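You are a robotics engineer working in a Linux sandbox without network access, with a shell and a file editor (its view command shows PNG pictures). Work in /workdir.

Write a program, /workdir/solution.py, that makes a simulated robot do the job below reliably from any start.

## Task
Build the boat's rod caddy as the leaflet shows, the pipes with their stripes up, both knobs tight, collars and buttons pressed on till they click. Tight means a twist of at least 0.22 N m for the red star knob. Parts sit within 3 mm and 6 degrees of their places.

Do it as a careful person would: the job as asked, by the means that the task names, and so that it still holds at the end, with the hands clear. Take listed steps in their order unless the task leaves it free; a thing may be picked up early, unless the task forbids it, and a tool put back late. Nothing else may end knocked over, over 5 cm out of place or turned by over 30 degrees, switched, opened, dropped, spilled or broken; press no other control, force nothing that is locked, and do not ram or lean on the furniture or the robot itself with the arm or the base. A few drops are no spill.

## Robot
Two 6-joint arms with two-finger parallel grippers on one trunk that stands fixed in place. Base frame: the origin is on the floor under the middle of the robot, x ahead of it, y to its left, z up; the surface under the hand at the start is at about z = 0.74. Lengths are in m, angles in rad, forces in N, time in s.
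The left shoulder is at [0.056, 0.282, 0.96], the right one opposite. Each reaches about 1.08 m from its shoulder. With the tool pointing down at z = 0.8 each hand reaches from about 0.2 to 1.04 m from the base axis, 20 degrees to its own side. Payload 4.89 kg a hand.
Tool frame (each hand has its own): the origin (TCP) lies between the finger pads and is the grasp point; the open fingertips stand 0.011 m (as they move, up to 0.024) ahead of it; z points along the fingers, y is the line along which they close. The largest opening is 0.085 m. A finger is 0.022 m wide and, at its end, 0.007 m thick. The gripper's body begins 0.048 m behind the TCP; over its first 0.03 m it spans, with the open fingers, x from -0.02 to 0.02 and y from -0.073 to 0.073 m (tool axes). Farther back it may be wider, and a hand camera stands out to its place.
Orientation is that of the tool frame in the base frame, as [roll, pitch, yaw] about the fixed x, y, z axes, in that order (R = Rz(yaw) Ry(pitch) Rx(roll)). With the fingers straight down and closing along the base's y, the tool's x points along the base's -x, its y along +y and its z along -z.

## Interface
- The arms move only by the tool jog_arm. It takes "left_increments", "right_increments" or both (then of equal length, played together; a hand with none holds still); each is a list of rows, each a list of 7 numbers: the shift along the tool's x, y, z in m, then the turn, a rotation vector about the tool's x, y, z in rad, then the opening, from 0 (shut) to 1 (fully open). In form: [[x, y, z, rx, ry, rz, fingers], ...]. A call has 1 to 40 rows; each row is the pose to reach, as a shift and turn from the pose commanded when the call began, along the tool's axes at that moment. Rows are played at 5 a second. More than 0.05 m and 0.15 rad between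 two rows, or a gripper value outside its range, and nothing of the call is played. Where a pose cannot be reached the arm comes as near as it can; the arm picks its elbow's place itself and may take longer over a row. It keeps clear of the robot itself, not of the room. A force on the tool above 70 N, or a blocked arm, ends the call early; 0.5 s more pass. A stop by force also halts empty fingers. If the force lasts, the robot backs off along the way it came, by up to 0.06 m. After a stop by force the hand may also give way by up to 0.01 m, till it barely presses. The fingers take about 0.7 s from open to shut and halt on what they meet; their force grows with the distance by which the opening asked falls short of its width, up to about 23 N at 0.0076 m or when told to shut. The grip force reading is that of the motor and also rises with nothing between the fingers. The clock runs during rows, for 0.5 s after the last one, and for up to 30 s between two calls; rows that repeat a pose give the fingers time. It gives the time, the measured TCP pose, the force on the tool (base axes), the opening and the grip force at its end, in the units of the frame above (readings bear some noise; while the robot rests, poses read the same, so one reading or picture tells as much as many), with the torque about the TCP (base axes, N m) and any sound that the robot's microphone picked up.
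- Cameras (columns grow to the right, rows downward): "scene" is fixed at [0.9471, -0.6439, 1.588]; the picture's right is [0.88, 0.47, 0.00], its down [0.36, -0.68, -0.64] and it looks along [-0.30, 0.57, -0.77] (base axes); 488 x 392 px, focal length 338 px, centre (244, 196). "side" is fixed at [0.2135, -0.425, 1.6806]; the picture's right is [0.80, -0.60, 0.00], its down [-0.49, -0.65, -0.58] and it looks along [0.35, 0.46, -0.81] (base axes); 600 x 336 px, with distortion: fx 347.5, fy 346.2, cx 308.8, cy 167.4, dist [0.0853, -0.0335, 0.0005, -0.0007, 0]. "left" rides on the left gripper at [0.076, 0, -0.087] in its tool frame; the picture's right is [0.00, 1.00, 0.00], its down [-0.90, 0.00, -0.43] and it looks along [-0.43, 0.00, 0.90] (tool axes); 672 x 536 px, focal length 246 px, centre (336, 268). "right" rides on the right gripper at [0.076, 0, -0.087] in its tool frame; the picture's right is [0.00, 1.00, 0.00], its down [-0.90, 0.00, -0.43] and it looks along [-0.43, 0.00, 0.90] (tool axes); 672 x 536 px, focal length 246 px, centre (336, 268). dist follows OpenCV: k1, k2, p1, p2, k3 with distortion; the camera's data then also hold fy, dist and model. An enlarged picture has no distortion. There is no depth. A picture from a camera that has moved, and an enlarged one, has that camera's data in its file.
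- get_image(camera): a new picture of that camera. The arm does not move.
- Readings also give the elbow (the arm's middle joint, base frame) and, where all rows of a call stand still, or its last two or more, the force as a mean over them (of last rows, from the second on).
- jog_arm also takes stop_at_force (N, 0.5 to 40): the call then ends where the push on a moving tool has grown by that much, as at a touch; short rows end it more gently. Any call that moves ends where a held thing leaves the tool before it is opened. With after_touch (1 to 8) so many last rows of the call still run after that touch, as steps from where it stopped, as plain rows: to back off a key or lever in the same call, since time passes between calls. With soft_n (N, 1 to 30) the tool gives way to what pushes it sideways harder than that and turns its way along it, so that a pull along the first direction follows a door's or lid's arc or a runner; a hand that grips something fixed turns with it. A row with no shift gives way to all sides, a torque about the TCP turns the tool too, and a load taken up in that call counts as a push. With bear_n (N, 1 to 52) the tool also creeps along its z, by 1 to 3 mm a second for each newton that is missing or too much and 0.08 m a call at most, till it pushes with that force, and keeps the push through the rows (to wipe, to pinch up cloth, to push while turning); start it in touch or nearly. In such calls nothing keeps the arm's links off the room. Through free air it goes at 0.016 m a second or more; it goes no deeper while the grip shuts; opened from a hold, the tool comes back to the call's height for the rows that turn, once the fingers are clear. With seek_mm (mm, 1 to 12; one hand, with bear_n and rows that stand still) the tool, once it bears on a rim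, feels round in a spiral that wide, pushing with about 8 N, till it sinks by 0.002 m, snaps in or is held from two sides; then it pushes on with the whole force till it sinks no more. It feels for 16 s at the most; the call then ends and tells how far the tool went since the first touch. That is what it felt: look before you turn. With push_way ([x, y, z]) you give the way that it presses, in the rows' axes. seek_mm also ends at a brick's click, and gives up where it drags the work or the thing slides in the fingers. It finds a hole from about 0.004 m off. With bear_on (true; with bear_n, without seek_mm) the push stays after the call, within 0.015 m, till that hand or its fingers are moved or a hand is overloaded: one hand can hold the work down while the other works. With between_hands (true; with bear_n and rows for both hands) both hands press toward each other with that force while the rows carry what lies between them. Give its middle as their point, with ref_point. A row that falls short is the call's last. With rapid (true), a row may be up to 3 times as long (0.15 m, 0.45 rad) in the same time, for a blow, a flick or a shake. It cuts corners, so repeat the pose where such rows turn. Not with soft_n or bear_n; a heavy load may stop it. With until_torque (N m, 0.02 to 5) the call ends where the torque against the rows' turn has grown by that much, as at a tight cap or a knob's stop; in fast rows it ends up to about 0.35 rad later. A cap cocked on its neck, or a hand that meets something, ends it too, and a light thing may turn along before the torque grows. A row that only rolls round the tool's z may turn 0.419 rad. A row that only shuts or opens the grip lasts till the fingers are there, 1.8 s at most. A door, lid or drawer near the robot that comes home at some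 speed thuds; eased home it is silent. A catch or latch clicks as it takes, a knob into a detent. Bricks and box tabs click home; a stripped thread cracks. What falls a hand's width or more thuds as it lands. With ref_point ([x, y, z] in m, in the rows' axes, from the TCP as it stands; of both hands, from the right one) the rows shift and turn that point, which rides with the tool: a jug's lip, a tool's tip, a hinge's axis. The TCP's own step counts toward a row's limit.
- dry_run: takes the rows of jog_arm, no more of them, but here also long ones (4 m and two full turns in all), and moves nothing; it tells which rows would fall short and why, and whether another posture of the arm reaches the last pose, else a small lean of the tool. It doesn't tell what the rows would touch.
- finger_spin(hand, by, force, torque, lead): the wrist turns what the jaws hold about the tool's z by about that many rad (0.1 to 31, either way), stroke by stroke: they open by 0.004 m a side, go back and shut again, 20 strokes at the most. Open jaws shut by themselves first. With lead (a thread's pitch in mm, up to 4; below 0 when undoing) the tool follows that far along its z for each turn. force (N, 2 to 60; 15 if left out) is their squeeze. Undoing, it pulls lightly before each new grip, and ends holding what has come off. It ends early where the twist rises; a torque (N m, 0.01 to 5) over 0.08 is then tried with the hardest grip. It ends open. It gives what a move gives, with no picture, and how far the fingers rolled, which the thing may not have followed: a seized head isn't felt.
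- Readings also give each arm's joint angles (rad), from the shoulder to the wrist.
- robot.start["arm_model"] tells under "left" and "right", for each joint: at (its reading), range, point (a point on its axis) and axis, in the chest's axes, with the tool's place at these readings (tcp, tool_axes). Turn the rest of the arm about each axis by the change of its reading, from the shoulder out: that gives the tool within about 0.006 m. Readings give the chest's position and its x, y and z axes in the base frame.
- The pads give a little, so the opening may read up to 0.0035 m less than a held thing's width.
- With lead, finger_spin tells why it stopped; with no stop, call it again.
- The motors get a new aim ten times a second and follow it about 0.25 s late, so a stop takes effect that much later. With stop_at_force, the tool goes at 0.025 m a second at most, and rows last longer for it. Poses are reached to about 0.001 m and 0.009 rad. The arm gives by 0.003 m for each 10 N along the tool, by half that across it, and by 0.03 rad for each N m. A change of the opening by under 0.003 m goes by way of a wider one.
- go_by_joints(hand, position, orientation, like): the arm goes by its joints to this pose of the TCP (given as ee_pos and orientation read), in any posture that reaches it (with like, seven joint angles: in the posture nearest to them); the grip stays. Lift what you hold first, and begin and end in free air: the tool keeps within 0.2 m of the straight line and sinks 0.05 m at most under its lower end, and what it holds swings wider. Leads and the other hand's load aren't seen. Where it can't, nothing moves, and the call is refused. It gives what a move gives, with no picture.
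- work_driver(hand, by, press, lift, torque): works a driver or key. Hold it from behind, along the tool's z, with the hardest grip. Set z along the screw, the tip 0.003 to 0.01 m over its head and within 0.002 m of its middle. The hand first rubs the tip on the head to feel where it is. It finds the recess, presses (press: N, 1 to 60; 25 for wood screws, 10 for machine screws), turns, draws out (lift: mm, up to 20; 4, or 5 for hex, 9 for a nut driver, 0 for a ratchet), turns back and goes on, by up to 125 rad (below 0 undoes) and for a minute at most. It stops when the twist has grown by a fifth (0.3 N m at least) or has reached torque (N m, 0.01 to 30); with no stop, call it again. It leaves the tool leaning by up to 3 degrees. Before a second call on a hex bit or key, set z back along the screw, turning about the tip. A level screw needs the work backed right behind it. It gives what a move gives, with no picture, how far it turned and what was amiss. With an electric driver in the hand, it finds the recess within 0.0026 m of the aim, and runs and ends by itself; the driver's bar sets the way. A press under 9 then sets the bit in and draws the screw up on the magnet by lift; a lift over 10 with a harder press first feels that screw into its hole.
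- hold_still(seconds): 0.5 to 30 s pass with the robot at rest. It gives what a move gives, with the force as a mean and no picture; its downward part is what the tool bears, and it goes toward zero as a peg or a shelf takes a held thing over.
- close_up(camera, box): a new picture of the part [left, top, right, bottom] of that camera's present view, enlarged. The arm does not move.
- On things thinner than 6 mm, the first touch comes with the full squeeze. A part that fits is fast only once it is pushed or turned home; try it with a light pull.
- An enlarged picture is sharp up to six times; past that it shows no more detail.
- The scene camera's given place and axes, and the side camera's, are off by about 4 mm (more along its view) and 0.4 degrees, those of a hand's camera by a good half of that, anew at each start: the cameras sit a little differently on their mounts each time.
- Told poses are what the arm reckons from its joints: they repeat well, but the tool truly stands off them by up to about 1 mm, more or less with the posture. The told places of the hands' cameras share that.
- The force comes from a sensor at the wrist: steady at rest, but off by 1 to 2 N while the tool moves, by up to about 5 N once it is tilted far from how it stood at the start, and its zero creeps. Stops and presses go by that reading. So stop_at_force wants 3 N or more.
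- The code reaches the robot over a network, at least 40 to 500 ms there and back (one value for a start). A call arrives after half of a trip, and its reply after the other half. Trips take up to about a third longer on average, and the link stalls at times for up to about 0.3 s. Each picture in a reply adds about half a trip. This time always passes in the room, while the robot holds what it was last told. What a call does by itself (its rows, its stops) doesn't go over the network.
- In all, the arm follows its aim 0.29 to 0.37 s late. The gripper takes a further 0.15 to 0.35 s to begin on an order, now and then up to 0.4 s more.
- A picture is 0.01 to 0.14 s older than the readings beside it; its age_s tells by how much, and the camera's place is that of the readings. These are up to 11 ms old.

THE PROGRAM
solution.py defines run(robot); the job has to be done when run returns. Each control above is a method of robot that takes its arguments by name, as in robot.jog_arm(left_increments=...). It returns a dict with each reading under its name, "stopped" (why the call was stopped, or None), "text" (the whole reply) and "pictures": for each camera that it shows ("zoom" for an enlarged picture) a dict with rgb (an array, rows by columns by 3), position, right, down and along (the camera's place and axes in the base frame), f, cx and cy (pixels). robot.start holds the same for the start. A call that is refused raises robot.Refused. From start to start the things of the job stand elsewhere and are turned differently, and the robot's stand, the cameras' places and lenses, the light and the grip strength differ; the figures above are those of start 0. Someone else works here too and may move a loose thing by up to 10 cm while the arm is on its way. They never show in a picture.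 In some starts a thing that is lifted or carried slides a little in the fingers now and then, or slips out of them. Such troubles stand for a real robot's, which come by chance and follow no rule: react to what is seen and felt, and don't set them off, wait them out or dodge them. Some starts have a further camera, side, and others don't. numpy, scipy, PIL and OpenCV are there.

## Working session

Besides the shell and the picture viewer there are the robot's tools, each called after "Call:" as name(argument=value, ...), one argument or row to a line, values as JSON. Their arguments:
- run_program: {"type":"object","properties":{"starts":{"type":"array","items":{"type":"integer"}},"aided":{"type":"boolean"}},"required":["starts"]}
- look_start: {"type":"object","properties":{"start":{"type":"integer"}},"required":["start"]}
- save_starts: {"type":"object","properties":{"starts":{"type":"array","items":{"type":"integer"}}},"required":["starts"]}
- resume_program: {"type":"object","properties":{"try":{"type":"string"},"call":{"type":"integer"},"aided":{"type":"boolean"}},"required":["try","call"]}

Start 0 reads:
t: 0.0
left_ee_pos: [0.6601, 0.2664, 1.0242]
left_orientation: [-3.141, 0.0, 3.14]
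left_wrist_force: [0.0, 0.0, 0.0]
left_moment: [0.0, 0.0, 0.0]
left_grip_width: 0.0852
left_grasp_force: 0.0
left_joint angles: [0.031, 0.3, 0.0, 1.529, 1.829, 1.571, 0.031]
left_elbow: [0.1851, 0.4091, 1.366]
right_ee_pos: [0.6306, -0.3296, 1.0909]
right_orientation: [3.142, 0.0, 3.14]
right_wrist_force: [0.0, 0.0, 0.0]
right_moment: [0.0, 0.0, 0.0]
right_grip_width: 0.0852
right_grasp_force: 0.0
right_joint angles: [-0.077, 0.171, 0.0, 1.517, 1.688, 1.571, -0.075]
right_elbow: [0.1329, -0.419, 1.3788]
chest position: [0.0001, -0.0002, 0.9599]
chest axes: [[1.0, -0.0004, 0.0], [0.0004, 1.0, 0.0], [0.0, 0.0, 1.0]]
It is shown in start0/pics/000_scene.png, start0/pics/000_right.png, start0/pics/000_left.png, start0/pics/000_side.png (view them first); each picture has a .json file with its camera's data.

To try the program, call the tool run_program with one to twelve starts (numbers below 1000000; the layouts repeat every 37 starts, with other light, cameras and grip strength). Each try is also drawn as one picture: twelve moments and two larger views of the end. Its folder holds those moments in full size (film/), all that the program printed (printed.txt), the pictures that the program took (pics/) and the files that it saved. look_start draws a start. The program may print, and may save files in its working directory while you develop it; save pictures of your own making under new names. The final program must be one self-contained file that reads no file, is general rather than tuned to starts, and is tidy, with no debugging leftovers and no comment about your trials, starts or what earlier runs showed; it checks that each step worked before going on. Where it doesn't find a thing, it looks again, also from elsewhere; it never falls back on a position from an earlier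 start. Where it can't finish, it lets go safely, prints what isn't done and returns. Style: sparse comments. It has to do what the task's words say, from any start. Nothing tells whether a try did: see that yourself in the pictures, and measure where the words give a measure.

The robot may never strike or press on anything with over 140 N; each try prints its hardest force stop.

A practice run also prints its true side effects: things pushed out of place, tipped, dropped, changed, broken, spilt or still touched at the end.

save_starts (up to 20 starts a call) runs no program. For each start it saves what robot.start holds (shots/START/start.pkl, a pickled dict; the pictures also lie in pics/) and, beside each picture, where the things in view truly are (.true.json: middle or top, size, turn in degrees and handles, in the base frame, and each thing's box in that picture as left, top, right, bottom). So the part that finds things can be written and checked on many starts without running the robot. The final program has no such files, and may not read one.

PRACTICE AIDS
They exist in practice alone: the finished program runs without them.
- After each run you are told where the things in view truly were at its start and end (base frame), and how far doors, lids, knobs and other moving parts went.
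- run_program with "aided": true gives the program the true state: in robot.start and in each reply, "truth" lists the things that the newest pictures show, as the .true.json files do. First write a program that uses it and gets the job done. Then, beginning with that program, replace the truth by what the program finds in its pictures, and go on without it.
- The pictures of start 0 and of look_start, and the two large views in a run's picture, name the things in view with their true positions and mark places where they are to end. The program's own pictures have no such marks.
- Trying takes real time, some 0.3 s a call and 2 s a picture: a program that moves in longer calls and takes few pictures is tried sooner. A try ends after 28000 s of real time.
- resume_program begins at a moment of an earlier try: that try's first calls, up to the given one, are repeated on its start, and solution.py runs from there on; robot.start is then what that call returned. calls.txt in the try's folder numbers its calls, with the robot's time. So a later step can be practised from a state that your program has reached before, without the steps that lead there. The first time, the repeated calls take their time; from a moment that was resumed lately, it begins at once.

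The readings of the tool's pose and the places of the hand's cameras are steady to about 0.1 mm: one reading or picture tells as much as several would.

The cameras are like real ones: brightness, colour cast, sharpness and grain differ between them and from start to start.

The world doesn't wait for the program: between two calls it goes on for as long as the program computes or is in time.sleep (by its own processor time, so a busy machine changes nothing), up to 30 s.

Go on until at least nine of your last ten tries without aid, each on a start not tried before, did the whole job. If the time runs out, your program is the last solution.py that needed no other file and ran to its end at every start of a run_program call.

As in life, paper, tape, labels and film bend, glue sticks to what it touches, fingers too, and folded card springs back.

```bash
cd /workdir; ls -laR . | head -60; for f in start0/pics/*.json; do echo $f; cat $f; echo; done; nproc; free -g; python3 -c "import numpy, scipy, cv2, PIL; print(numpy.__version__, scipy.__version__, cv2.__version__, PIL.__version__)"
```

```text
.:
total 16
drwxr-xr-x  4 agent agent 4096 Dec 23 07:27 .
drwxr-xr-x 22 root  root  4096 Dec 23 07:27 ..
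drwxr-xr-x  2 agent agent 4096 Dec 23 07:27 pics
drwxr-xr-x  3 agent agent 4096 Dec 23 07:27 start0

./pics:
total 8
drwxr-xr-x 2 agent agent 4096 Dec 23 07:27 .
drwxr-xr-x 4 agent agent 4096 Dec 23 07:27 ..

./start0:
total 12
drwxr-xr-x 3 agent agent 4096 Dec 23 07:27 .
drwxr-xr-x 4 agent agent 4096 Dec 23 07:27 ..
drwxr-xr-x 2 agent agent 4096 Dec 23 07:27 pics

./start0/pics:
total 1748
drwxr-xr-x 2 agent agent   4096 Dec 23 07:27 .
drwxr-xr-x 3 agent agent   4096 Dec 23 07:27 ..
-rw-r--r-- 1 agent agent    196 Jan  1  1970 000_left.json
-rw-r--r-- 1 agent agent 560695 Jan  1  1970 000_left.png
-rw-r--r-- 1 agent agent    196 Jan  1  1970 000_right.json
-rw-r--r-- 1 agent agent 561348 Jan  1  1970 000_right.png
-rw-r--r-- 1 agent agent    197 Jan  1  1970 000_scene.json
-rw-r--r-- 1 agent agent 294937 Jan  1  1970 000_scene.png
-rw-r--r-- 1 agent agent    276 Jan  1  1970 000_side.json
-rw-r--r-- 1 agent agent 336037 Jan  1  1970 000_side.png
start0/pics/000_left.json
{"position": [0.5846, 0.2676, 1.1106], "right": [0.0002, 1.0, -0.0009], "down": [0.9025, 0.0002, 0.4309], "along": [0.4309, -0.0009, -0.9025], "f": 246.3, "cx": 336.0, "cy": 268.0, "age_s": 0.018}
start0/pics/000_right.json
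{"position": [0.5557, -0.3297, 1.1792], "right": [0.0002, 1.0, -0.0013], "down": [0.9025, 0.0003, 0.4307], "along": [0.4307, -0.0012, -0.9025], "f": 246.3, "cx": 336.0, "cy": 268.0, "age_s": 0.03}
start0/pics/000_scene.json
{"position": [0.9471, -0.6439, 1.588], "right": [0.8847, 0.4662, 0.0], "down": [0.3584, -0.6801, -0.6396], "along": [-0.2982, 0.5658, -0.7687], "f": 338.1, "cx": 244.0, "cy": 196.0, "age_s": 0.094}
start0/pics/000_side.json
{"position": [0.2135, -0.425, 1.6806], "right": [0.8011, -0.5985, 0.0], "down": [-0.4877, -0.6527, -0.5798], "along": [0.347, 0.4645, -0.8147], "f": 347.5, "cx": 308.8, "cy": 167.4, "fy": 346.2, "dist": [0.0853, -0.0335, 0.0005, -0.0007, 0], "model": "radial", "age_s": 0.045}
2
               total        used        free      shared  buff/cache   available
Mem:               3           0           3           0           0           3
Swap:              0           0           0
2.3.5 1.16.1 4.12.0 12.3.0
```

View /workdir/start0/pics/000_scene.png

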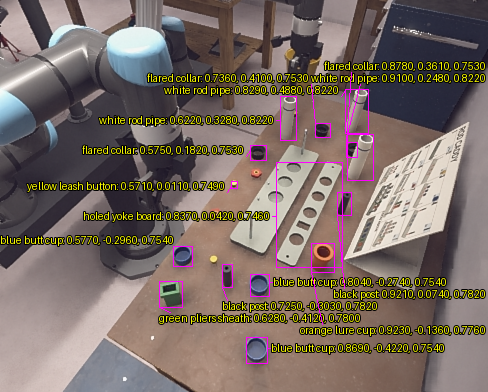

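View /workdir/start0/pics/000_right.png

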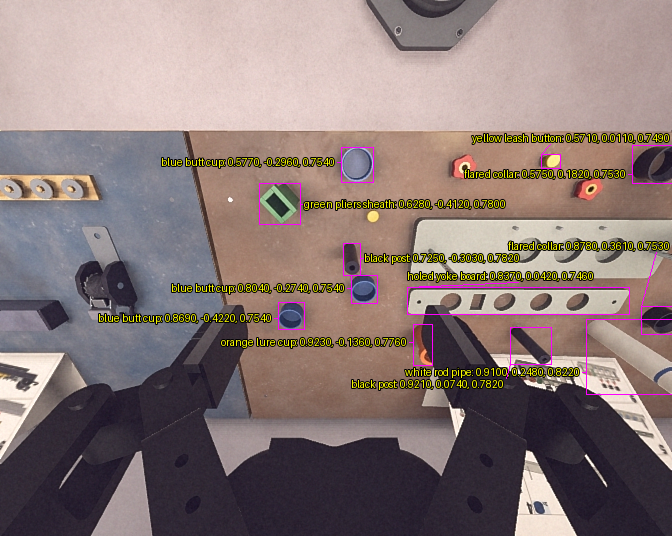

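View /workdir/start0/pics/000_left.png

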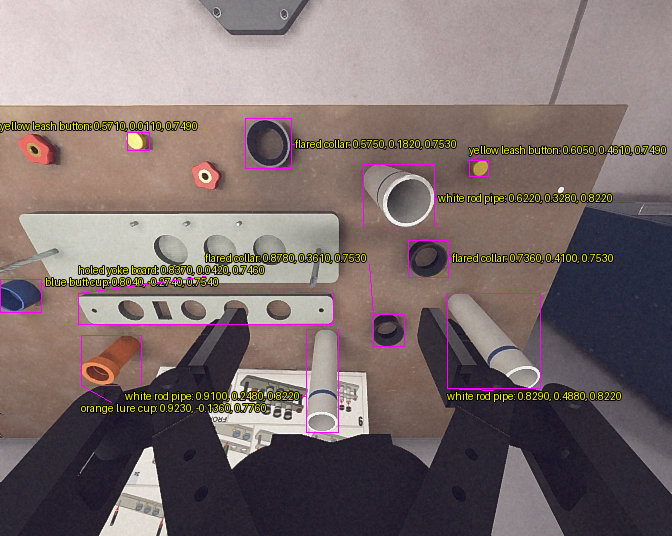

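View /workdir/start0/pics/000_side.png

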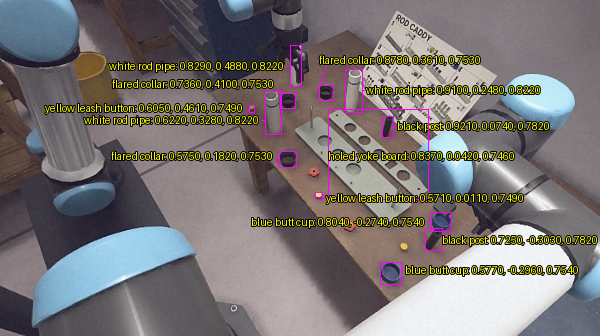

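Call:
save_starts(
  starts=[0,1,2,3,4,5,6,7,8,9,10,11,12,13,14,15,16,17,18,19],
)

```text
shots/0: start.pkl, pics/000_scene.true.json, pics/000_right.true.json, pics/000_left.true.json, pics/000_side.true.json
shots/1: start.pkl, pics/000_scene.true.json, pics/000_right.true.json, pics/000_left.true.json, pics/000_side.true.json
shots/2: start.pkl, pics/000_scene.true.json, pics/000_right.true.json, pics/000_left.true.json, pics/000_side.true.json
shots/3: start.pkl, pics/000_scene.true.json, pics/000_right.true.json, pics/000_left.true.json, pics/000_side.true.json
shots/4: start.pkl, pics/000_scene.true.json, pics/000_right.true.json, pics/000_left.true.json, pics/000_side.true.json
shots/5: start.pkl, pics/000_scene.true.json, pics/000_right.true.json, pics/000_left.true.json, pics/000_side.true.json
shots/6: start.pkl, pics/000_scene.true.json, pics/000_right.true.json, pics/000_left.true.json, pics/000_side.true.json
shots/7: start.pkl, pics/000_scene.true.json, pics/000_right.true.json, pics/000_left.true.json, pics/000_side.true.json
shots/8: start.pkl, pics/000_scene.true.json, pics/000_right.true.json, pics/000_left.true.json, pics/000_side.true.json
shots/9: start.pkl, pics/000_scene.true.json, pics/000_right.true.json, pics/000_left.true.json, pics/000_side.true.json
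shots/10: start.pkl, pics/000_scene.true.json, pics/000_right.true.json, pics/000_left.true.json, pics/000_side.true.json
shots/11: start.pkl, pics/000_scene.true.json, pics/000_right.true.json, pics/000_left.true.json, pics/000_side.true.json
shots/12: start.pkl, pics/000_scene.true.json, pics/000_right.true.json, pics/000_left.true.json, pics/000_side.true.json
shots/13: start.pkl, pics/000_scene.true.json, pics/000_right.true.json, pics/000_left.true.json, pics/000_side.true.json
shots/14: start.pkl, pics/000_scene.true.json, pics/000_right.true.json, pics/000_left.true.json, pics/000_side.true.json
shots/15: start.pkl, pics/000_scene.true.json, pics/000_right.true.json, pics/000_left.true.json, pics/000_side.true.json
shots/16: start.pkl, pics/000_scene.true.json, pics/000_right.true.json, pics/000_left.true.json, pics/000_side.true.json
shots/17: start.pkl, pics/000_scene.true.json, pics/000_right.true.json, pics/000_left.true.json, pics/000_side.true.json
shots/18: start.pkl, pics/000_scene.true.json, pics/000_right.true.json, pics/000_left.true.json, pics/000_side.true.json
shots/19: start.pkl, pics/000_scene.true.json, pics/000_right.true.json, pics/000_left.true.json, pics/000_side.true.json
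```

```bash
cd /workdir; cat > solution.py <<'EOF'
import numpy as np
def run(robot):
    print(robot.start.keys())
    for k,v in robot.start.items():
        if k not in('pictures',): print(k, v)
    print([m for m in dir(robot)])
    r=robot.close_up(camera="side", box=[365,5,515,145])
    print(r.keys()); print(r['text'])
    r=robot.close_up(camera="scene", box=[340,115,480,300])
    r=robot.close_up(camera="side", box=[280,90,440,220])
    r=robot.close_up(camera="left", box=[0,120,350,400])
EOF
```

```text
(no output)
```

Call:
run_program(
  starts=[0],
  aided=true,
)

```text
start 0: the program ran to its end; ended at 1 s after 4 calls; force stops 0; side effects: none; picture: runs/002_start0/film.png
truly, at the start (base frame, m): blue butt cup middle [0.577, -0.296, 0.754], turned 98.0 degrees; white rod pipe middle [0.622, 0.328, 0.822], turned 57.0 degrees; blue butt cup middle [0.869, -0.422, 0.754], turned 109.0 degrees; white rod pipe middle [0.829, 0.488, 0.822], turned -104.0 degrees; blue butt cup middle [0.804, -0.274, 0.754], turned -9.0 degrees; white rod pipe middle [0.91, 0.248, 0.822], turned 105.0 degrees; black post middle [0.921, 0.074, 0.782], turned 5.0 degrees; black post middle [0.725, -0.303, 0.782], turned -154.0 degrees; holed yoke board middle [0.837, 0.042, 0.746], turned -90.0 degrees; green pliers sheath middle [0.628, -0.412, 0.78], turned -50.0 degrees; orange lure cup middle [0.923, -0.136, 0.776], turned 74.0 degrees; flared collar middle [0.575, 0.182, 0.753], turned -59.0 degrees; yellow leash button middle [0.605, 0.461, 0.749], turned -142.0 degrees; flared collar middle [0.736, 0.41, 0.753], turned 59.0 degrees; yellow leash button middle [0.571, 0.011, 0.749], turned 60.0 degrees; flared collar middle [0.878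, 0.361, 0.753], turned 73.0 degrees
truly, at the end (base frame, m): blue butt cup middle [0.577, -0.296, 0.754], turned 98.0 degrees; white rod pipe middle [0.622, 0.328, 0.822], turned 57.0 degrees; blue butt cup middle [0.869, -0.422, 0.754], turned 109.0 degrees; white rod pipe middle [0.829, 0.488, 0.822], turned -104.0 degrees; blue butt cup middle [0.804, -0.274, 0.754], turned -9.0 degrees; white rod pipe middle [0.91, 0.248, 0.822], turned 105.0 degrees; black post middle [0.921, 0.074, 0.782], turned 5.0 degrees; black post middle [0.725, -0.303, 0.782], turned -154.0 degrees; holed yoke board middle [0.837, 0.042, 0.746], turned -90.0 degrees; green pliers sheath middle [0.628, -0.412, 0.78], turned -50.0 degrees; orange lure cup middle [0.923, -0.136, 0.776], turned 74.0 degrees; flared collar middle [0.575, 0.182, 0.753], turned -59.0 degrees; yellow leash button middle [0.605, 0.461, 0.749], turned -142.0 degrees; flared collar middle [0.736, 0.41, 0.753], turned 59.0 degrees; yellow leash button middle [0.571, 0.011, 0.749], turned 60.0 degrees; flared collar middle [0.878, 0.361, 0.753], turned 73.0 degrees
[0.054, 0.054, 0.027], 'yaw': 59.0, 'tilt': 0, 'foot_top_z': [0.74, 0.767]}, {'name': 'yellow leash button', 'centre': [0.571, 0.011, 0.749], 'size': [0.02, 0.02, 0.018], 'yaw': 60.0, 'tilt': 0, 'foot_top_z': [0.74, 0.758]}, {'name': 'flared collar', 'centre': [0.878, 0.361, 0.753], 'size': [0.054, 0.054, 0.027], 'yaw': 73.0, 'tilt': 0, 'foot_top_z': [0.74, 0.767]}]
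arm_model {'left': {'at': [0.03211, 0.29932, 0.0, 1.52926, 1.82911, 1.57062, 0.03142], 'range': [[-2.96706, 2.96706], [-1.65806, 1.95477], [0.0, 0.0], [0.03491, 2.86234], [-1.15192, 4.76475], [-2.96706, 2.96706], [-3.05433, 3.05433]], 'point': [[0.06, 0.42, 0.0], [0.0556, 0.2821, 0.0], [0.0556, 0.2821, 0.0], [0.185, 0.409, 0.4061], [0.5639, 0.3968, 0.3062], [0.5598, 0.2699, 0.3062], [0.6598, 0.2667, 0.2062]], 'axis': [[0.0, 0.0, -1.0], [0.0321, 0.9995, 0.0], [0.0, 0.0, 0.0], [0.0321, 0.9995, 0.0], [-0.0321, -0.9995, 0.0], [0.9995, -0.0321, 0.0005], [-0.0005, 0.0001, 1.0]], 'slides': [False, False, False, False, False, False, False], 'tcp': [0.6599, 0.2666, 0.0642], 'tool_axes': [[-1.0, 0.0007, -0.0005], [0.0007, 1.0, -0.0001], [0.0005, -0.0001, -1.0]]}, 'right': {'at': [-0.07645, 0.17174, 0.0, 1.51617, 1.68826, 1.57115, -0.07575], 'range': [[-2.96706, 2.96706], [-1.65806, 1.95477], [0.0, 0.0], [0.03491, 2.86234], [-1.15192, 4.76475], [-2.96706, 2.96706], [-3.05433, 3.05433]], 'point': [[0.06, -0.42, 0.0], [0.0705, -0.2824, 0.0], [0.0705, -0.2824, 0.0], [0.1329, -0.4186, 0.4188], [0.5211, -0.4483, 0.373], [0.5308, -0.3217, 0.373], [0.6306, -0.3293, 0.273]], 'axis': [[0.0, 0.0, 1.0], [0.0763, 0.9971, 0.0], [0.0, 0.0, 0.0], [0.0763, 0.9971, 0.0], [-0.0763, -0.9971, 0.0], [-0.9971, 0.0763, -0.0004], [0.0004, -0.0004, -1.0]], 'slides': [False, False, False, False, False, False, False], 'tcp': [0.6306, -0.3294, 0.131], 'tool_axes': [[-1.0, 0.0007, -0.0004], [0.0007, 1.0, -0.0004], [0.0004, -0.0004, -1.0]]}}
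['Refused', '__class__', '__delattr__', '__dict__', '__dir__', '__doc__', '__eq__', '__firstlineno__', '__format__', '__ge__', '__getattr__', '__getattribute__', '__getstate__', '__gt__', '__hash__', '__init__', '__init_subclass__', '__le__', '__lt__', '__module__', '__ne__', '__new__', '__reduce__', '__reduce_ex__', '__repr__', '__setattr__', '__sizeof__', '__static_attributes__', '__str__', '__subclasshook__', '__weakref__', '_answer', '_n', 'start']
dict_keys(['stopped', 'text', '2.40 times; it has an f, cx and cy of its own', 'truth', 'pictures'])
2.40 times; it has an f, cx and cy of its own
```

```bash
cd /workdir; ls -R runs | head -50; cat runs/002_start0/printed.txt | cut -c1-1500; cat runs/002_start0/calls.txt; cat shots/0/pics/000_scene.true.json
```

```text
runs:
002_start0

runs/002_start0:
calls.txt
film
film.png
pics
printed.txt
solution.py

runs/002_start0/film:
00_0s.png
01_0s.png
02_0s.png
03_0s.png
04_0s.png
05_0s.png
06_1s.png
07_1s.png
08_1s.png
09_1s.png
10_1s.png
11_1s.png

runs/002_start0/pics:
000_left.json
000_left.png
000_right.json
000_right.png
000_scene.json
000_scene.png
000_side.json
000_side.png
001_zoom.json
001_zoom.png
002_zoom.json
002_zoom.png
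003_zoom.json
003_zoom.png
004_zoom.json
004_zoom.png
dict_keys(['stopped', 'text', 't', 'left_ee_pos', 'left_orientation', 'left_wrist_force', 'left_moment', 'left_grip_width', 'left_grasp_force', 'left_joint angles', 'left_elbow', 'right_ee_pos', 'right_orientation', 'right_wrist_force', 'right_moment', 'right_grip_width', 'right_grasp_force', 'right_joint angles', 'right_elbow', 'chest position', 'chest axes', 'truth', 'pictures', 'arm_model'])
stopped None
text t: 0.0
left_ee_pos: [0.6601, 0.2664, 1.0242]
left_orientation: [-3.141, 0.0, 3.14]
left_wrist_force: [0.0, 0.0, 0.0]
left_moment: [0.0, 0.0, 0.0]
left_grip_width: 0.0852
left_grasp_force: 0.0
left_joint angles: [0.031, 0.3, 0.0, 1.529, 1.829, 1.571, 0.031]
left_elbow: [0.1851, 0.4091, 1.366]
right_ee_pos: [0.6306, -0.3296, 1.0909]
right_orientation: [3.142, 0.0, 3.14]
right_wrist_force: [0.0, 0.0, 0.0]
right_moment: [0.0, 0.0, 0.0]
right_grip_width: 0.0852
right_grasp_force: 0.0
right_joint angles: [-0.077, 0.171, 0.0, 1.517, 1.688, 1.571, -0.075]
right_elbow: [0.1329, -0.419, 1.3788]
chest position: [0.0001, -0.0002, 0.9599]
chest axes: [[1.0, -0.0004, 0.0], [0.0004, 1.0, 0.0], [0.0, 0.0, 1.0]]
t 0.0
left_ee_pos [0.6601, 0.2664, 1.0242]
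left_orientation [-3.141, 0.0, 3.14]
left_wrist_force [0.0, 0.0, 0.0]
left_moment [0.0, 0.0, 0.0]
left_grip_width 0.0852
left_grasp_force 0.0
left_joint angles [0.031, 0.3, 0.0, 1.529, 1.829, 1.571, 0.031]
left_elbow [0.1851, 0.4091, 1.366]
right_ee_pos [0.6306, -0.3296, 1.0909]
right_orientation [3.142, 0.0, 3.14]
right_wrist_force [0.0, 0.0, 0.0]
right_moment [0.0, 0.0, 0.0]
right_grip_width 0.0852
right_grasp_force 0.0
right_joint angles [-0.077, 0.171, 0.0, 1.517, 1.688, 1.571, -0.075]
right_elbow [0.1329, -0.419, 1.3788]
chest position [0.0001, -0.0002, 0.9599]
chest axes [[1.0, -0.0004, 0.0], [0.0004, 1.0, 0.0], [0.0, 0.0, 1.0]]
truth [{'name': 'blue butt cup', 'centre': [0.577, -0.296, 0.754], 'size': [0.048, 0.048, 0.028], 'yaw': 98.0, 'tilt': 0, 'foot_top_z': [0.74, 0.768]}, {'name': 'white rod pipe', 'centre': [0.622, 0.328, 0.822], 'size': [0.041, 0.041, 0.165], 'yaw': 57.0, 'tilt': 0, 'foot_top_z': [0.74, 0.905]}, {'name': 'blue butt cup', 'centre': [0.869, -0.422, 0.754], 'size': [0.048, 0.048, 0.028], 'yaw': 109.0, 'tilt': 0, 'foot_top_z': [0.74, 0.768]}, {'name': 'white rod pipe', 'centre': [0.829, 0.488, 0.822], 'size': [0.041, 0.041, 0.165], 'yaw': -104.0, 'tilt': 0, 'foot_top_z': [0.74, 0.905]}, {'name': 'blue butt cup', 'centre': [0.804, -0.274, 0.754], 'size': [0.048, 0.048, 0.028], 'yaw': -9.0, 'tilt': 0, 'foot_top_z': [0.74, 0.768]}, {'name': 'white rod pipe', 'centre': [0.91, 0.248, 0.822], 'size': [0.041, 0.041, 0.165], 'yaw': 105.0, 'tilt': 0, 'foot_top_z': [0.74, 0.905]}, {'name': 'black post', 'centre': [0.921, 0.074, 0.782], 'size': [0.023, 0.024, 0.085], 'yaw': 5.0, 'tilt': 0, 'foot_top_z': [0.74, 0.825]}, {'name': 'black post', 'centre': [0.725, -0.303, 0.782], 'size': [0.023, 0.024, 0.085], 'yaw': -154.0, 'tilt': 0, 'foot_top_z': [0.74, 0.825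]}, {'name': 'holed yoke board', 'centre': [0.837, 0.042, 0.746], 'size': [0.44, 0.058, 0.012], 'yaw': -90.0, 'tilt': 0, 'foot_top_z': [0.74, 0.752]}, {'name': 'green pliers sheath', 'centre': [0.628, -0.412, 0.78], 'size': [0.032, 0.046, 0.08], 'yaw': -50.0, 'tilt': 0, 'foot_top_z': [0.74, 0.82]}, {'name': 'orange lure cup', 'centre': [0
arm_model {'left': {'at': [0.03211, 0.29932, 0.0, 1.52926, 1.82911, 1.57062, 0.03142], 'range': [[-2.96706, 2.96706], [-1.65806, 1.95477], [0.0, 0.0], [0.03491, 2.86234], [-1.15192, 4.76475], [-2.96706, 2.96706], [-3.05433, 3.05433]], 'point': [[0.06, 0.42, 0.0], [0.0556, 0.2821, 0.0], [0.0556, 0.2821, 0.0], [0.185, 0.409, 0.4061], [0.5639, 0.3968, 0.3062], [0.5598, 0.2699, 0.3062], [0.6598, 0.2667, 0.2062]], 'axis': [[0.0, 0.0, -1.0], [0.0321, 0.9995, 0.0], [0.0, 0.0, 0.0], [0.0321, 0.9995, 0.0], [-0.0321, -0.9995, 0.0], [0.9995, -0.0321, 0.0005], [-0.0005, 0.0001, 1.0]], 'slides': [False, False, False, False, False, False, False], 'tcp': [0.6599, 0.2666, 0.0642], 'tool_axes': [[-1.0, 0.0007, -0.0005], [0.0007, 1.0, -0.0001], [0.0005, -0.0001, -1.0]]}, 'right': {'at': [-0.07645, 0.17174, 0.0, 1.51617, 1.68826, 1.57115, -0.07575], 'range': [[-2.96706, 2.96706], [-1.65806, 1.95477], [0.0, 0.0], [0.03491, 2.86234], [-1.15192, 4.76475], [-2.96706, 2.96706], [-3.05433, 3.05433]], 'point': [[0.06, -0.42, 0.0], [0.0705, -0.2824, 0.0], [0.0705, -0.2824, 0.0], [0.1329, -0.4186, 0.4188], [0.5211, -0.4483, 0.373], [0.5308, -0.3217, 0.373], [0.6306, -0.3293, 0.273]], 'axis': [[0.0, 0.0, 1.0], [0.0763, 0.9971, 0.0], [0.0, 0.0, 0.0], [0.0763, 0.9971, 0.0], [-0.0763, -0.9971, 0.0], [-0.9971, 0.0763, -0.0004], [0.0004, -0.0004, -1.0]], 'slides': [False, False, False, False, False, False, False], 'tcp': [0.6306, -0.3294, 0.131], 'tool_axes': [[-1.0, 0.0007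, -0.0004], [0.0007, 1.0, -0.0004], 
['Refused', '__class__', '__delattr__', '__dict__', '__dir__', '__doc__', '__eq__', '__firstlineno__', '__format__', '__ge__', '__getattr__', '__getattribute__', '__getstate__', '__gt__', '__hash__', '__init__', '__init_subclass__', '__le__', '__lt__', '__module__', '__ne__', '__new__', '__reduce__', '__reduce_ex__', '__repr__', '__setattr__', '__sizeof__', '__static_attributes__', '__str__', '__subclasshook__', '__weakref__', '_answer', '_n', 'start']
dict_keys(['stopped', 'text', '2.40 times; it has an f, cx and cy of its own', 'truth', 'pictures'])
2.40 times; it has an f, cx and cy of its own
1 0.1 s close_up
2 0.4 s close_up
3 0.7 s close_up
4 0.9 s close_up
{"time_s": 0.0, "things": [{"name": "blue butt cup", "centre": [0.577, -0.296, 0.754], "size": [0.048, 0.048, 0.028], "yaw": 98.0, "tilt": 0, "foot_top_z": [0.74, 0.768], "box": [173, 246, 192, 266]}, {"name": "white rod pipe", "centre": [0.622, 0.328, 0.822], "size": [0.041, 0.041, 0.165], "yaw": 57.0, "tilt": 0, "foot_top_z": [0.74, 0.905], "box": [280, 96, 296, 140]}, {"name": "blue butt cup", "centre": [0.869, -0.422, 0.754], "size": [0.048, 0.048, 0.028], "yaw": 109.0, "tilt": 0, "foot_top_z": [0.74, 0.768], "box": [246, 337, 267, 363]}, {"name": "white rod pipe", "centre": [0.829, 0.488, 0.822], "size": [0.041, 0.041, 0.165], "yaw": -104.0, "tilt": 0, "foot_top_z": [0.74, 0.905], "box": [345, 89, 368, 133]}, {"name": "blue butt cup", "centre": [0.804, -0.274, 0.754], "size": [0.048, 0.048, 0.028], "yaw": -9.0, "tilt": 0, "foot_top_z": [0.74, 0.768], "box": [250, 274, 269, 296]}, {"name": "white rod pipe", "centre": [0.91, 0.248, 0.822], "size": [0.041, 0.041, 0.165], "yaw": 105.0, "tilt": 0, "foot_top_z": [0.74, 0.905], "box": [347, 134, 373, 180]}, {"name": "black post",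 "centre": [0.921, 0.074, 0.782], "size": [0.023, 0.024, 0.085], "yaw": 5.0, "tilt": 0, "foot_top_z": [0.74, 0.825], "box": [337, 192, 351, 215]}, {"name": "black post", "centre": [0.725, -0.303, 0.782], "size": [0.023, 0.024, 0.085], "yaw": -154.0, "tilt": 0, "foot_top_z": [0.74, 0.825], "box": [222, 264, 232, 287]}, {"name": "holed yoke board", "centre": [0.837, 0.042, 0.746], "size": [0.44, 0.058, 0.012], "yaw": -90.0, "tilt": 0, "foot_top_z": [0.74, 0.752], "box": [276, 162, 342, 267]}, {"name": "green pliers sheath", "centre": [0.628, -0.412, 0.78], "size": [0.032, 0.046, 0.08], "yaw": -50.0, "tilt": 0, "foot_top_z": [0.74, 0.82], "box": [159, 281, 182, 307]}, {"name": "orange lure cup", "centre": [0.923, -0.136, 0.776], "size": [0.05, 0.05, 0.073], "yaw": 74.0, "tilt": 0, "foot_top_z": [0.74, 0.813], "box": [311, 243, 334, 272]}, {"name": "flared collar", "centre": [0.575, 0.182, 0.753], "size": [0.054, 0.054, 0.027], "yaw": -59.0, "tilt": 0, "foot_top_z": [0.74, 0.767], "box": [250, 145, 266, 160]}, {"name": "yellow leash button", "centre": [0.605, 0.461, 0.749], "size": [0.02, 0.02, 0.018], "yaw": -142.0, "tilt": 0, "foot_top_z": [0.74, 0.758]}, {"name": "flared collar", "centre": [0.736, 0.41, 0.753], "size": [0.054, 0.054, 0.027], "yaw": 59.0, "tilt": 0, "foot_top_z": [0.74, 0.767], "box": [315, 123, 330, 137]}, {"name": "yellow leash button", "centre": [0.571, 0.011, 0.749], "size": [0.02, 0.02, 0.018], "yaw": 60.0, "tilt": 0, "foot_top_z": [0.74, 0.758], "box": [231, 181, 237, 188]}, {"name": "flared collar", "centre": [0.878, 0.361, 0.753], "size": [0.054, 0.054, 0.027], "yaw": 73.0, "tilt": 0, "foot_top_z": [0.74, 0.767], "box": [346, 142, 357, 157]}]}
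```

View /workdir/runs/002_start0/pics/001_zoom.png

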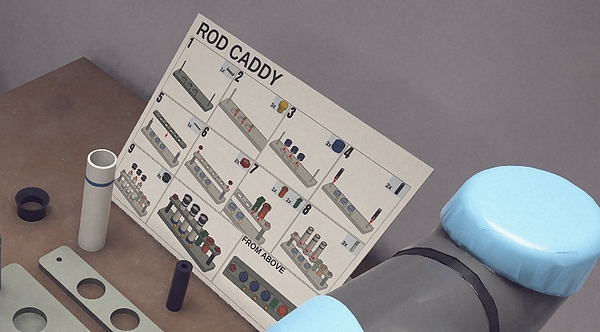

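View /workdir/runs/002_start0/pics/003_zoom.png

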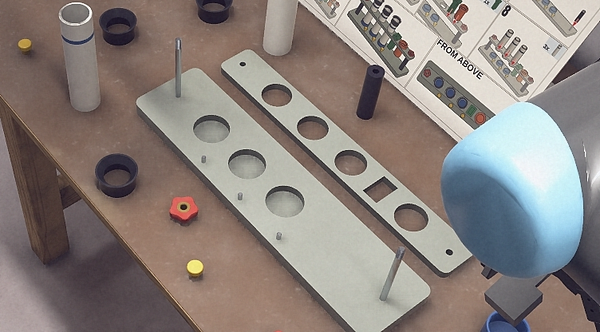

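View /workdir/runs/002_start0/pics/004_zoom.png

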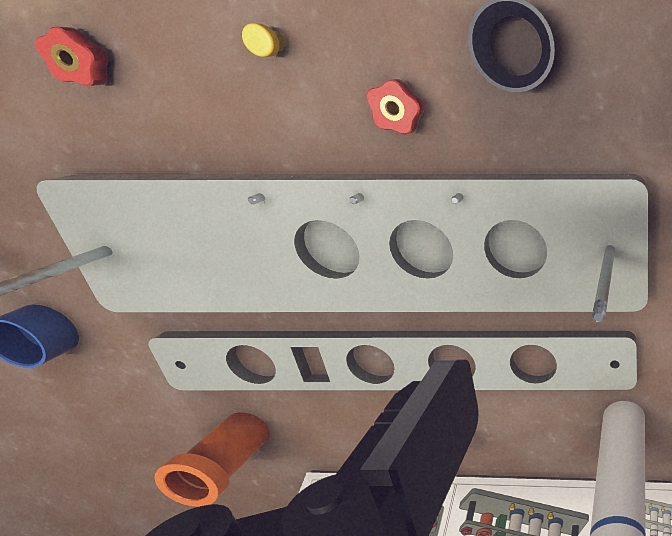

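View /workdir/runs/002_start0/film.png

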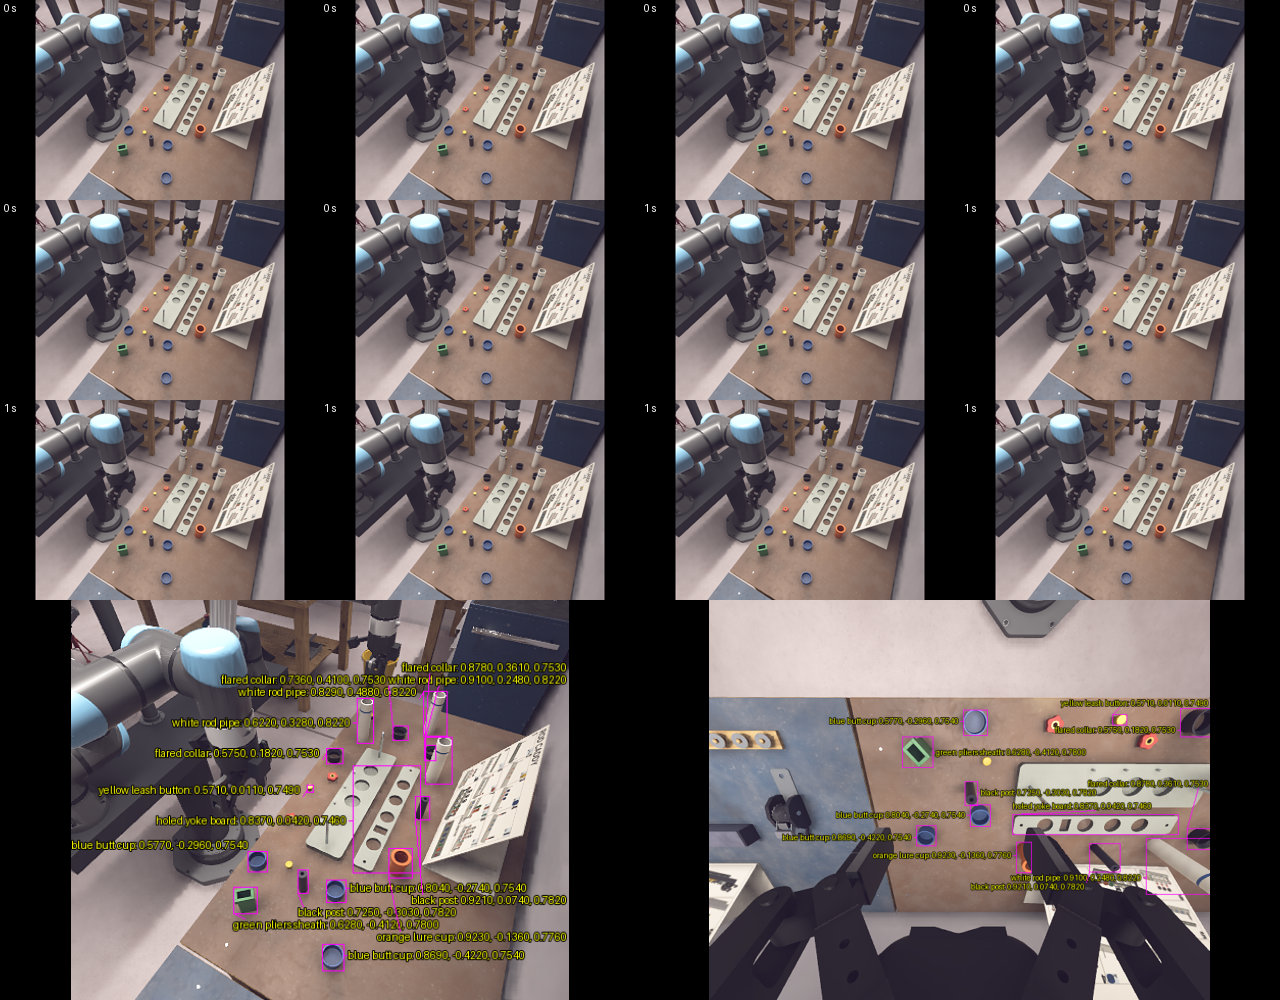

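```bash
cd /workdir; cat > solution.py <<'EOF'
import numpy as np
from scipy.spatial.transform import Rotation as Rot
def run(robot):
    st=robot.start
    def move(hand,p,R,g=1):
        nonlocal st
        p0=np.array(st[hand+'_ee_pos']);R0=Rot.from_euler('xyz',st[hand+'_orientation']).as_matrix()
        d=R0.T@(np.array(p)-p0); w=Rot.from_matrix(R0.T@R).as_rotvec()
        n=int(max(np.linalg.norm(d)/0.04,np.linalg.norm(w)/0.12))+1
        rows=[[*(d*k/n),*(w*k/n),g] for k in range(1,n+1)]
        st=robot.jog_arm(**{hand+'_increments':[[float(x) for x in r] for r in rows]})
        print(st['text']); print(st.keys(), st.get('pictures',{}).keys())
    D=np.diag([-1.,1,-1])
    move('left',[0.78,0.05,1.08],Rot.from_euler('y',-0.6).as_matrix()@D)
    r=robot.get_image(camera='left')
    print(r['text'])
    for b in ([186,100,486,340],[186,100,336,220],[336,100,486,220],[186,220,336,340],[336,220,486,340]):
        robot.close_up(camera='left',box=b)
EOF
```

```text
(no output)
```

Call:
run_program(
  starts=[0],
)

```text
start 0: the program ran to its end; ended at 4 s after 7 calls; force stops 0; side effects: none; picture: runs/003_start0/film.png
truly, at the start (base frame, m): blue butt cup middle [0.577, -0.296, 0.754], turned 98.0 degrees; white rod pipe middle [0.622, 0.328, 0.822], turned 57.0 degrees; blue butt cup middle [0.869, -0.422, 0.754], turned 109.0 degrees; white rod pipe middle [0.829, 0.488, 0.822], turned -104.0 degrees; blue butt cup middle [0.804, -0.274, 0.754], turned -9.0 degrees; white rod pipe middle [0.91, 0.248, 0.822], turned 105.0 degrees; black post middle [0.921, 0.074, 0.782], turned 5.0 degrees; black post middle [0.725, -0.303, 0.782], turned -154.0 degrees; holed yoke board middle [0.837, 0.042, 0.746], turned -90.0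 degrees; green pliers sheath middle [0.628, -0.412, 0.78], turned -50.0 degrees; orange lure cup middle [0.923, -0.136, 0.776], turned 74.0 degrees; flared collar middle [0.575, 0.182, 0.753], turned -59.0 degrees; yellow leash button middle [0.605, 0.461, 0.749], turned -142.0 degrees; flared collar middle [0.736, 0.41, 0.753], turned 59.0 degrees; yellow leash button middle [0.571, 0.011, 0.749], turned 60.0 degrees; flared collar middle [0.878, 0.361, 0.753], turned 73.0 degrees
truly, at the end (base frame, m): blue butt cup middle [0.577, -0.296, 0.754], turned 98.0 degrees; white rod pipe middle [0.622, 0.328, 0.822], turned 57.0 degrees; blue butt cup middle [0.869, -0.422, 0.754], turned 109.0 degrees; white rod pipe middle [0.829, 0.488, 0.822], turned -104.0 degrees; blue butt cup middle [0.804, -0.274, 0.754], turned -9.0 degrees; white rod pipe middle [0.91, 0.248, 0.822], turned 105.0 degrees; black post middle [0.921, 0.074, 0.782], turned 5.0 degrees; black post middle [0.725, -0.303, 0.782], turned -154.0 degrees; holed yoke board middle [0.837, 0.042, 0.746], turned -90.0 degrees; green pliers sheath middle [0.628, -0.412, 0.78], turned -50.0 degrees; orange lure cup middle [0.923, -0.136, 0.776], turned 74.0 degrees; flared collar middle [0.575, 0.182, 0.753], turned -59.0 degrees; yellow leash button middle [0.605, 0.461, 0.749], turned -142.0 degrees; flared collar middle [0.736, 0.41, 0.753], turned 59.0 degrees; yellow leash button middle [0.571, 0.011, 0.749], turned 60.0 degrees; flared collar middle [0.878, 0.361, 0.753], turned 73.0 degrees
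t: 2.2
left_ee_pos: [0.7796, 0.05, 1.0802]
left_orientation: [3.141, 0.595, -3.136]
left_wrist_force: [0.7, -0.5, 1.4]
left_moment: [0.02, 0.19, 0.05]
left_grip_width: 0.0852
left_grasp_force: 0.0
left_joint angles: [0.37, 0.529, 0.0, 1.299, 2.391, 1.778, 0.314]
left_elbow: [0.2579, 0.336, 1.327]
right_ee_pos: [0.6305, -0.3298, 1.0909]
right_orientation: [3.142, 0.0, 3.14]
right_wrist_force: [0.0, 0.2, -0.3]
right_moment: [0.0, -0.01, 0.0]
right_grip_width: 0.0852
right_grasp_force: 0.1
right_joint angles: [-0.077, 0.171, 0.0, 1.517, 1.688, 1.571, -0.075]
right_elbow: [0.1329, -0.419, 1.3788]
left joints allow a turn about the tool's z of: [3.316, -2.618]
chest position: [0.0001, -0.0003, 0.9599]
chest axes: [[1.0, -0.0001, 0.0], [0.0001, 1.0, 0.0], [0.0, 0.0, 1.0]]
dict_keys(['stopped', 'text', 't', 'left_ee_pos', 'left_orientation', 'left_wrist_force', 'left_moment', 'left_grip_width', 'left_grasp_force', 'left_joint angles', 'left_elbow', 'right_ee_pos', 'right_orientation', 'right_wrist_force', 'right_moment', 'right_grip_width', 'right_grasp_force', 'right_joint angles', 'right_elbow', "left joints allow a turn about the tool's z of", 'chest position', 'chest axes', 'pictures']) dict_keys([])
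taken
```

```bash
cd /workdir; ls runs/003_start0/pics; python3 -c "
from PIL import Image
Image.open('runs/003_start0/pics/001_left.png').rotate(180).save('pics/a.png')
Image.open('runs/003_start0/pics/002_zoom.png').rotate(180).save('pics/b.png')
"
```

```text
000_left.json
000_left.png
000_right.json
000_right.png
000_scene.json
000_scene.png
000_side.json
000_side.png
002_left.json
002_left.png
003_zoom.json
003_zoom.png
004_zoom.json
004_zoom.png
005_zoom.json
005_zoom.png
006_zoom.json
006_zoom.png
007_zoom.json
007_zoom.pngTraceback (most recent call last):
  File "<string>", line 3, in <module>
    Image.open('runs/003_start0/pics/001_left.png').rotate(180).save('pics/a.png')
    ~~~~~~~~~~^^^^^^^^^^^^^^^^^^^^^^^^^^^^^^^^^^^^^
    fp = builtins.open(filename, "rb")
FileNotFoundError: [Errno 2] No such file or directory: 'runs/003_start0/pics/001_left.png'
```

View /workdir/pics/a.png

```text
The path /workdir/pics/a.png does not exist. Please provide a valid path.
```

```bash
cd /workdir; python3 -c "
from PIL import Image
Image.open('runs/003_start0/pics/002_left.png').rotate(180).save('pics/a.png')
Image.open('runs/003_start0/pics/003_zoom.png').rotate(180).save('pics/b.png')
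"
```

```text
(no output)
```

View /workdir/pics/a.png

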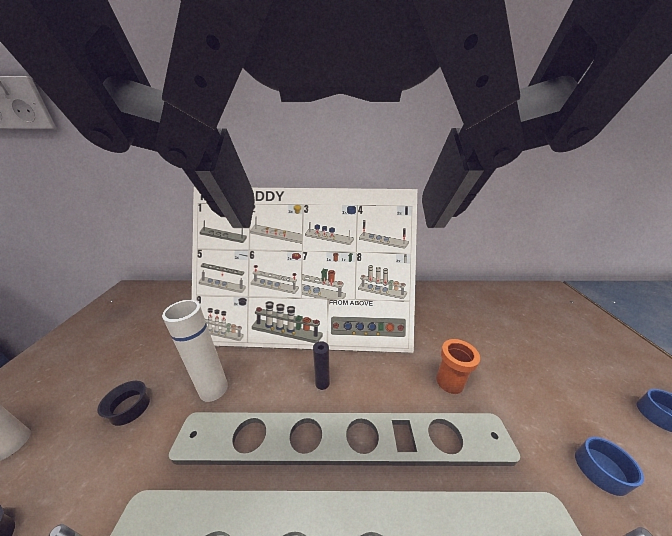

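```bash
cd /workdir; python3 - <<'EOF'
s=open('solution.py').read()
i=s.index("    move('left',[0.78")
s=s[:i]+'''    move('left',[0.89,0.10,1.08],Rot.from_euler('y',-0.6).as_matrix()@D)
    r=robot.get_image(camera='left')
    p=r['pictures']['left']
    for x in (190,290,390):
        for y in (100,180,260):
            robot.close_up(camera='left',box=[x,y,x+120,y+96])
'''
open('solution.py','w').write(s)
EOF
```

```text
(no output)
```

Call:
run_program(
  starts=[0],
)

```text
start 0: the program ran to its end; ended at 5 s after 11 calls; force stops 0; side effects: none; picture: runs/004_start0/film.png
truly, at the start (base frame, m): blue butt cup middle [0.577, -0.296, 0.754], turned 98.0 degrees; white rod pipe middle [0.622, 0.328, 0.822], turned 57.0 degrees; blue butt cup middle [0.869, -0.422, 0.754], turned 109.0 degrees; white rod pipe middle [0.829, 0.488, 0.822], turned -104.0 degrees; blue butt cup middle [0.804, -0.274, 0.754], turned -9.0 degrees; white rod pipe middle [0.91, 0.248, 0.822], turned 105.0 degrees; black post middle [0.921, 0.074, 0.782], turned 5.0 degrees; black post middle [0.725, -0.303, 0.782], turned -154.0 degrees; holed yoke board middle [0.837, 0.042, 0.746], turned -90.0 degrees; green pliers sheath middle [0.628, -0.412, 0.78], turned -50.0 degrees; orange lure cup middle [0.923, -0.136, 0.776], turned 74.0 degrees; flared collar middle [0.575, 0.182, 0.753], turned -59.0 degrees; yellow leash button middle [0.605, 0.461, 0.749], turned -142.0 degrees; flared collar middle [0.736, 0.41, 0.753], turned 59.0 degrees; yellow leash button middle [0.571, 0.011, 0.749], turned 60.0 degrees; flared collar middle [0.878, 0.361, 0.753], turned 73.0 degrees
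truly, at the end (base frame, m): blue butt cup middle [0.577, -0.296, 0.754], turned 98.0 degrees; white rod pipe middle [0.622, 0.328, 0.822], turned 57.0 degrees; blue butt cup middle [0.869, -0.422, 0.754], turned 109.0 degrees; white rod pipe middle [0.829, 0.488, 0.822], turned -104.0 degrees; blue butt cup middle [0.804, -0.274, 0.754], turned -9.0 degrees; white rod pipe middle [0.91, 0.248, 0.822], turned 105.0 degrees; black post middle [0.921, 0.074, 0.782], turned 5.0 degrees; black post middle [0.725, -0.303, 0.782], turned -154.0 degrees; holed yoke board middle [0.837, 0.042, 0.746], turned -90.0 degrees; green pliers sheath middle [0.628, -0.412, 0.78], turned -50.0 degrees; orange lure cup middle [0.923, -0.136, 0.776], turned 74.0 degrees; flared collar middle [0.575, 0.182, 0.753], turned -59.0 degrees; yellow leash button middle [0.605, 0.461, 0.749], turned -142.0 degrees; flared collar middle [0.736, 0.41, 0.753], turned 59.0 degrees; yellow leash button middle [0.571, 0.011, 0.749], turned 60.0 degrees; flared collar middle [0.878, 0.361, 0.753], turned 73.0 degrees
t: 2.4
left_ee_pos: [0.8899, 0.0996, 1.0802]
left_orientation: [3.136, 0.597, -3.14]
left_wrist_force: [0.5, -0.7, 2.0]
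left_moment: [0.04, 0.21, 0.06]
left_grip_width: 0.0852
left_grasp_force: 0.0
left_joint angles: [0.258, 0.723, 0.0, 0.984, 2.288, 1.719, 0.216]
left_elbow: [0.3299, 0.342, 1.279]
right_ee_pos: [0.6306, -0.3298, 1.0909]
right_orientation: [3.142, 0.0, 3.14]
right_wrist_force: [0.1, 0.3, 0.1]
right_moment: [-0.04, 0.02, 0.0]
right_grip_width: 0.0852
right_grasp_force: 0.1
right_joint angles: [-0.077, 0.171, 0.0, 1.517, 1.688, 1.571, -0.075]
right_elbow: [0.1329, -0.419, 1.3788]
left joints allow a turn about the tool's z of: [3.142, -2.793]
chest position: [0.0001, -0.0003, 0.9599]
chest axes: [[1.0, -0.0001, 0.0], [0.0001, 1.0, 0.0001], [0.0, -0.0001, 1.0]]
dict_keys(['stopped', 'text', 't', 'left_ee_pos', 'left_orientation', 'left_wrist_force', 'left_moment', 'left_grip_width', 'left_grasp_force', 'left_joint angles', 'left_elbow', 'right_ee_pos', 'right_orientation', 'right_wrist_force', 'right_moment', 'right_grip_width', 'right_grasp_force', 'right_joint angles', 'right_elbow', "left joints allow a turn about the tool's z of", 'chest position', 'chest axes', 'pictures']) dict_keys([])
```

```bash
cd /workdir; python3 -c "
from PIL import Image
import glob
d=sorted(glob.glob('runs/*'))[-1]
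Image.open(d+'/pics/002_left.png').rotate(180).save('pics/a.png')
W=Image.new('RGB',(672+560*2,536+447*2))
k=3
for i in range(3):
  for j in range(3):
    W.paste(Image.open(d+'/pics/%03d_zoom.png'%k),(560*i,447*j));k+=1
W.rotate(180).save('pics/b.png')
"
```

```text
(no output)
```

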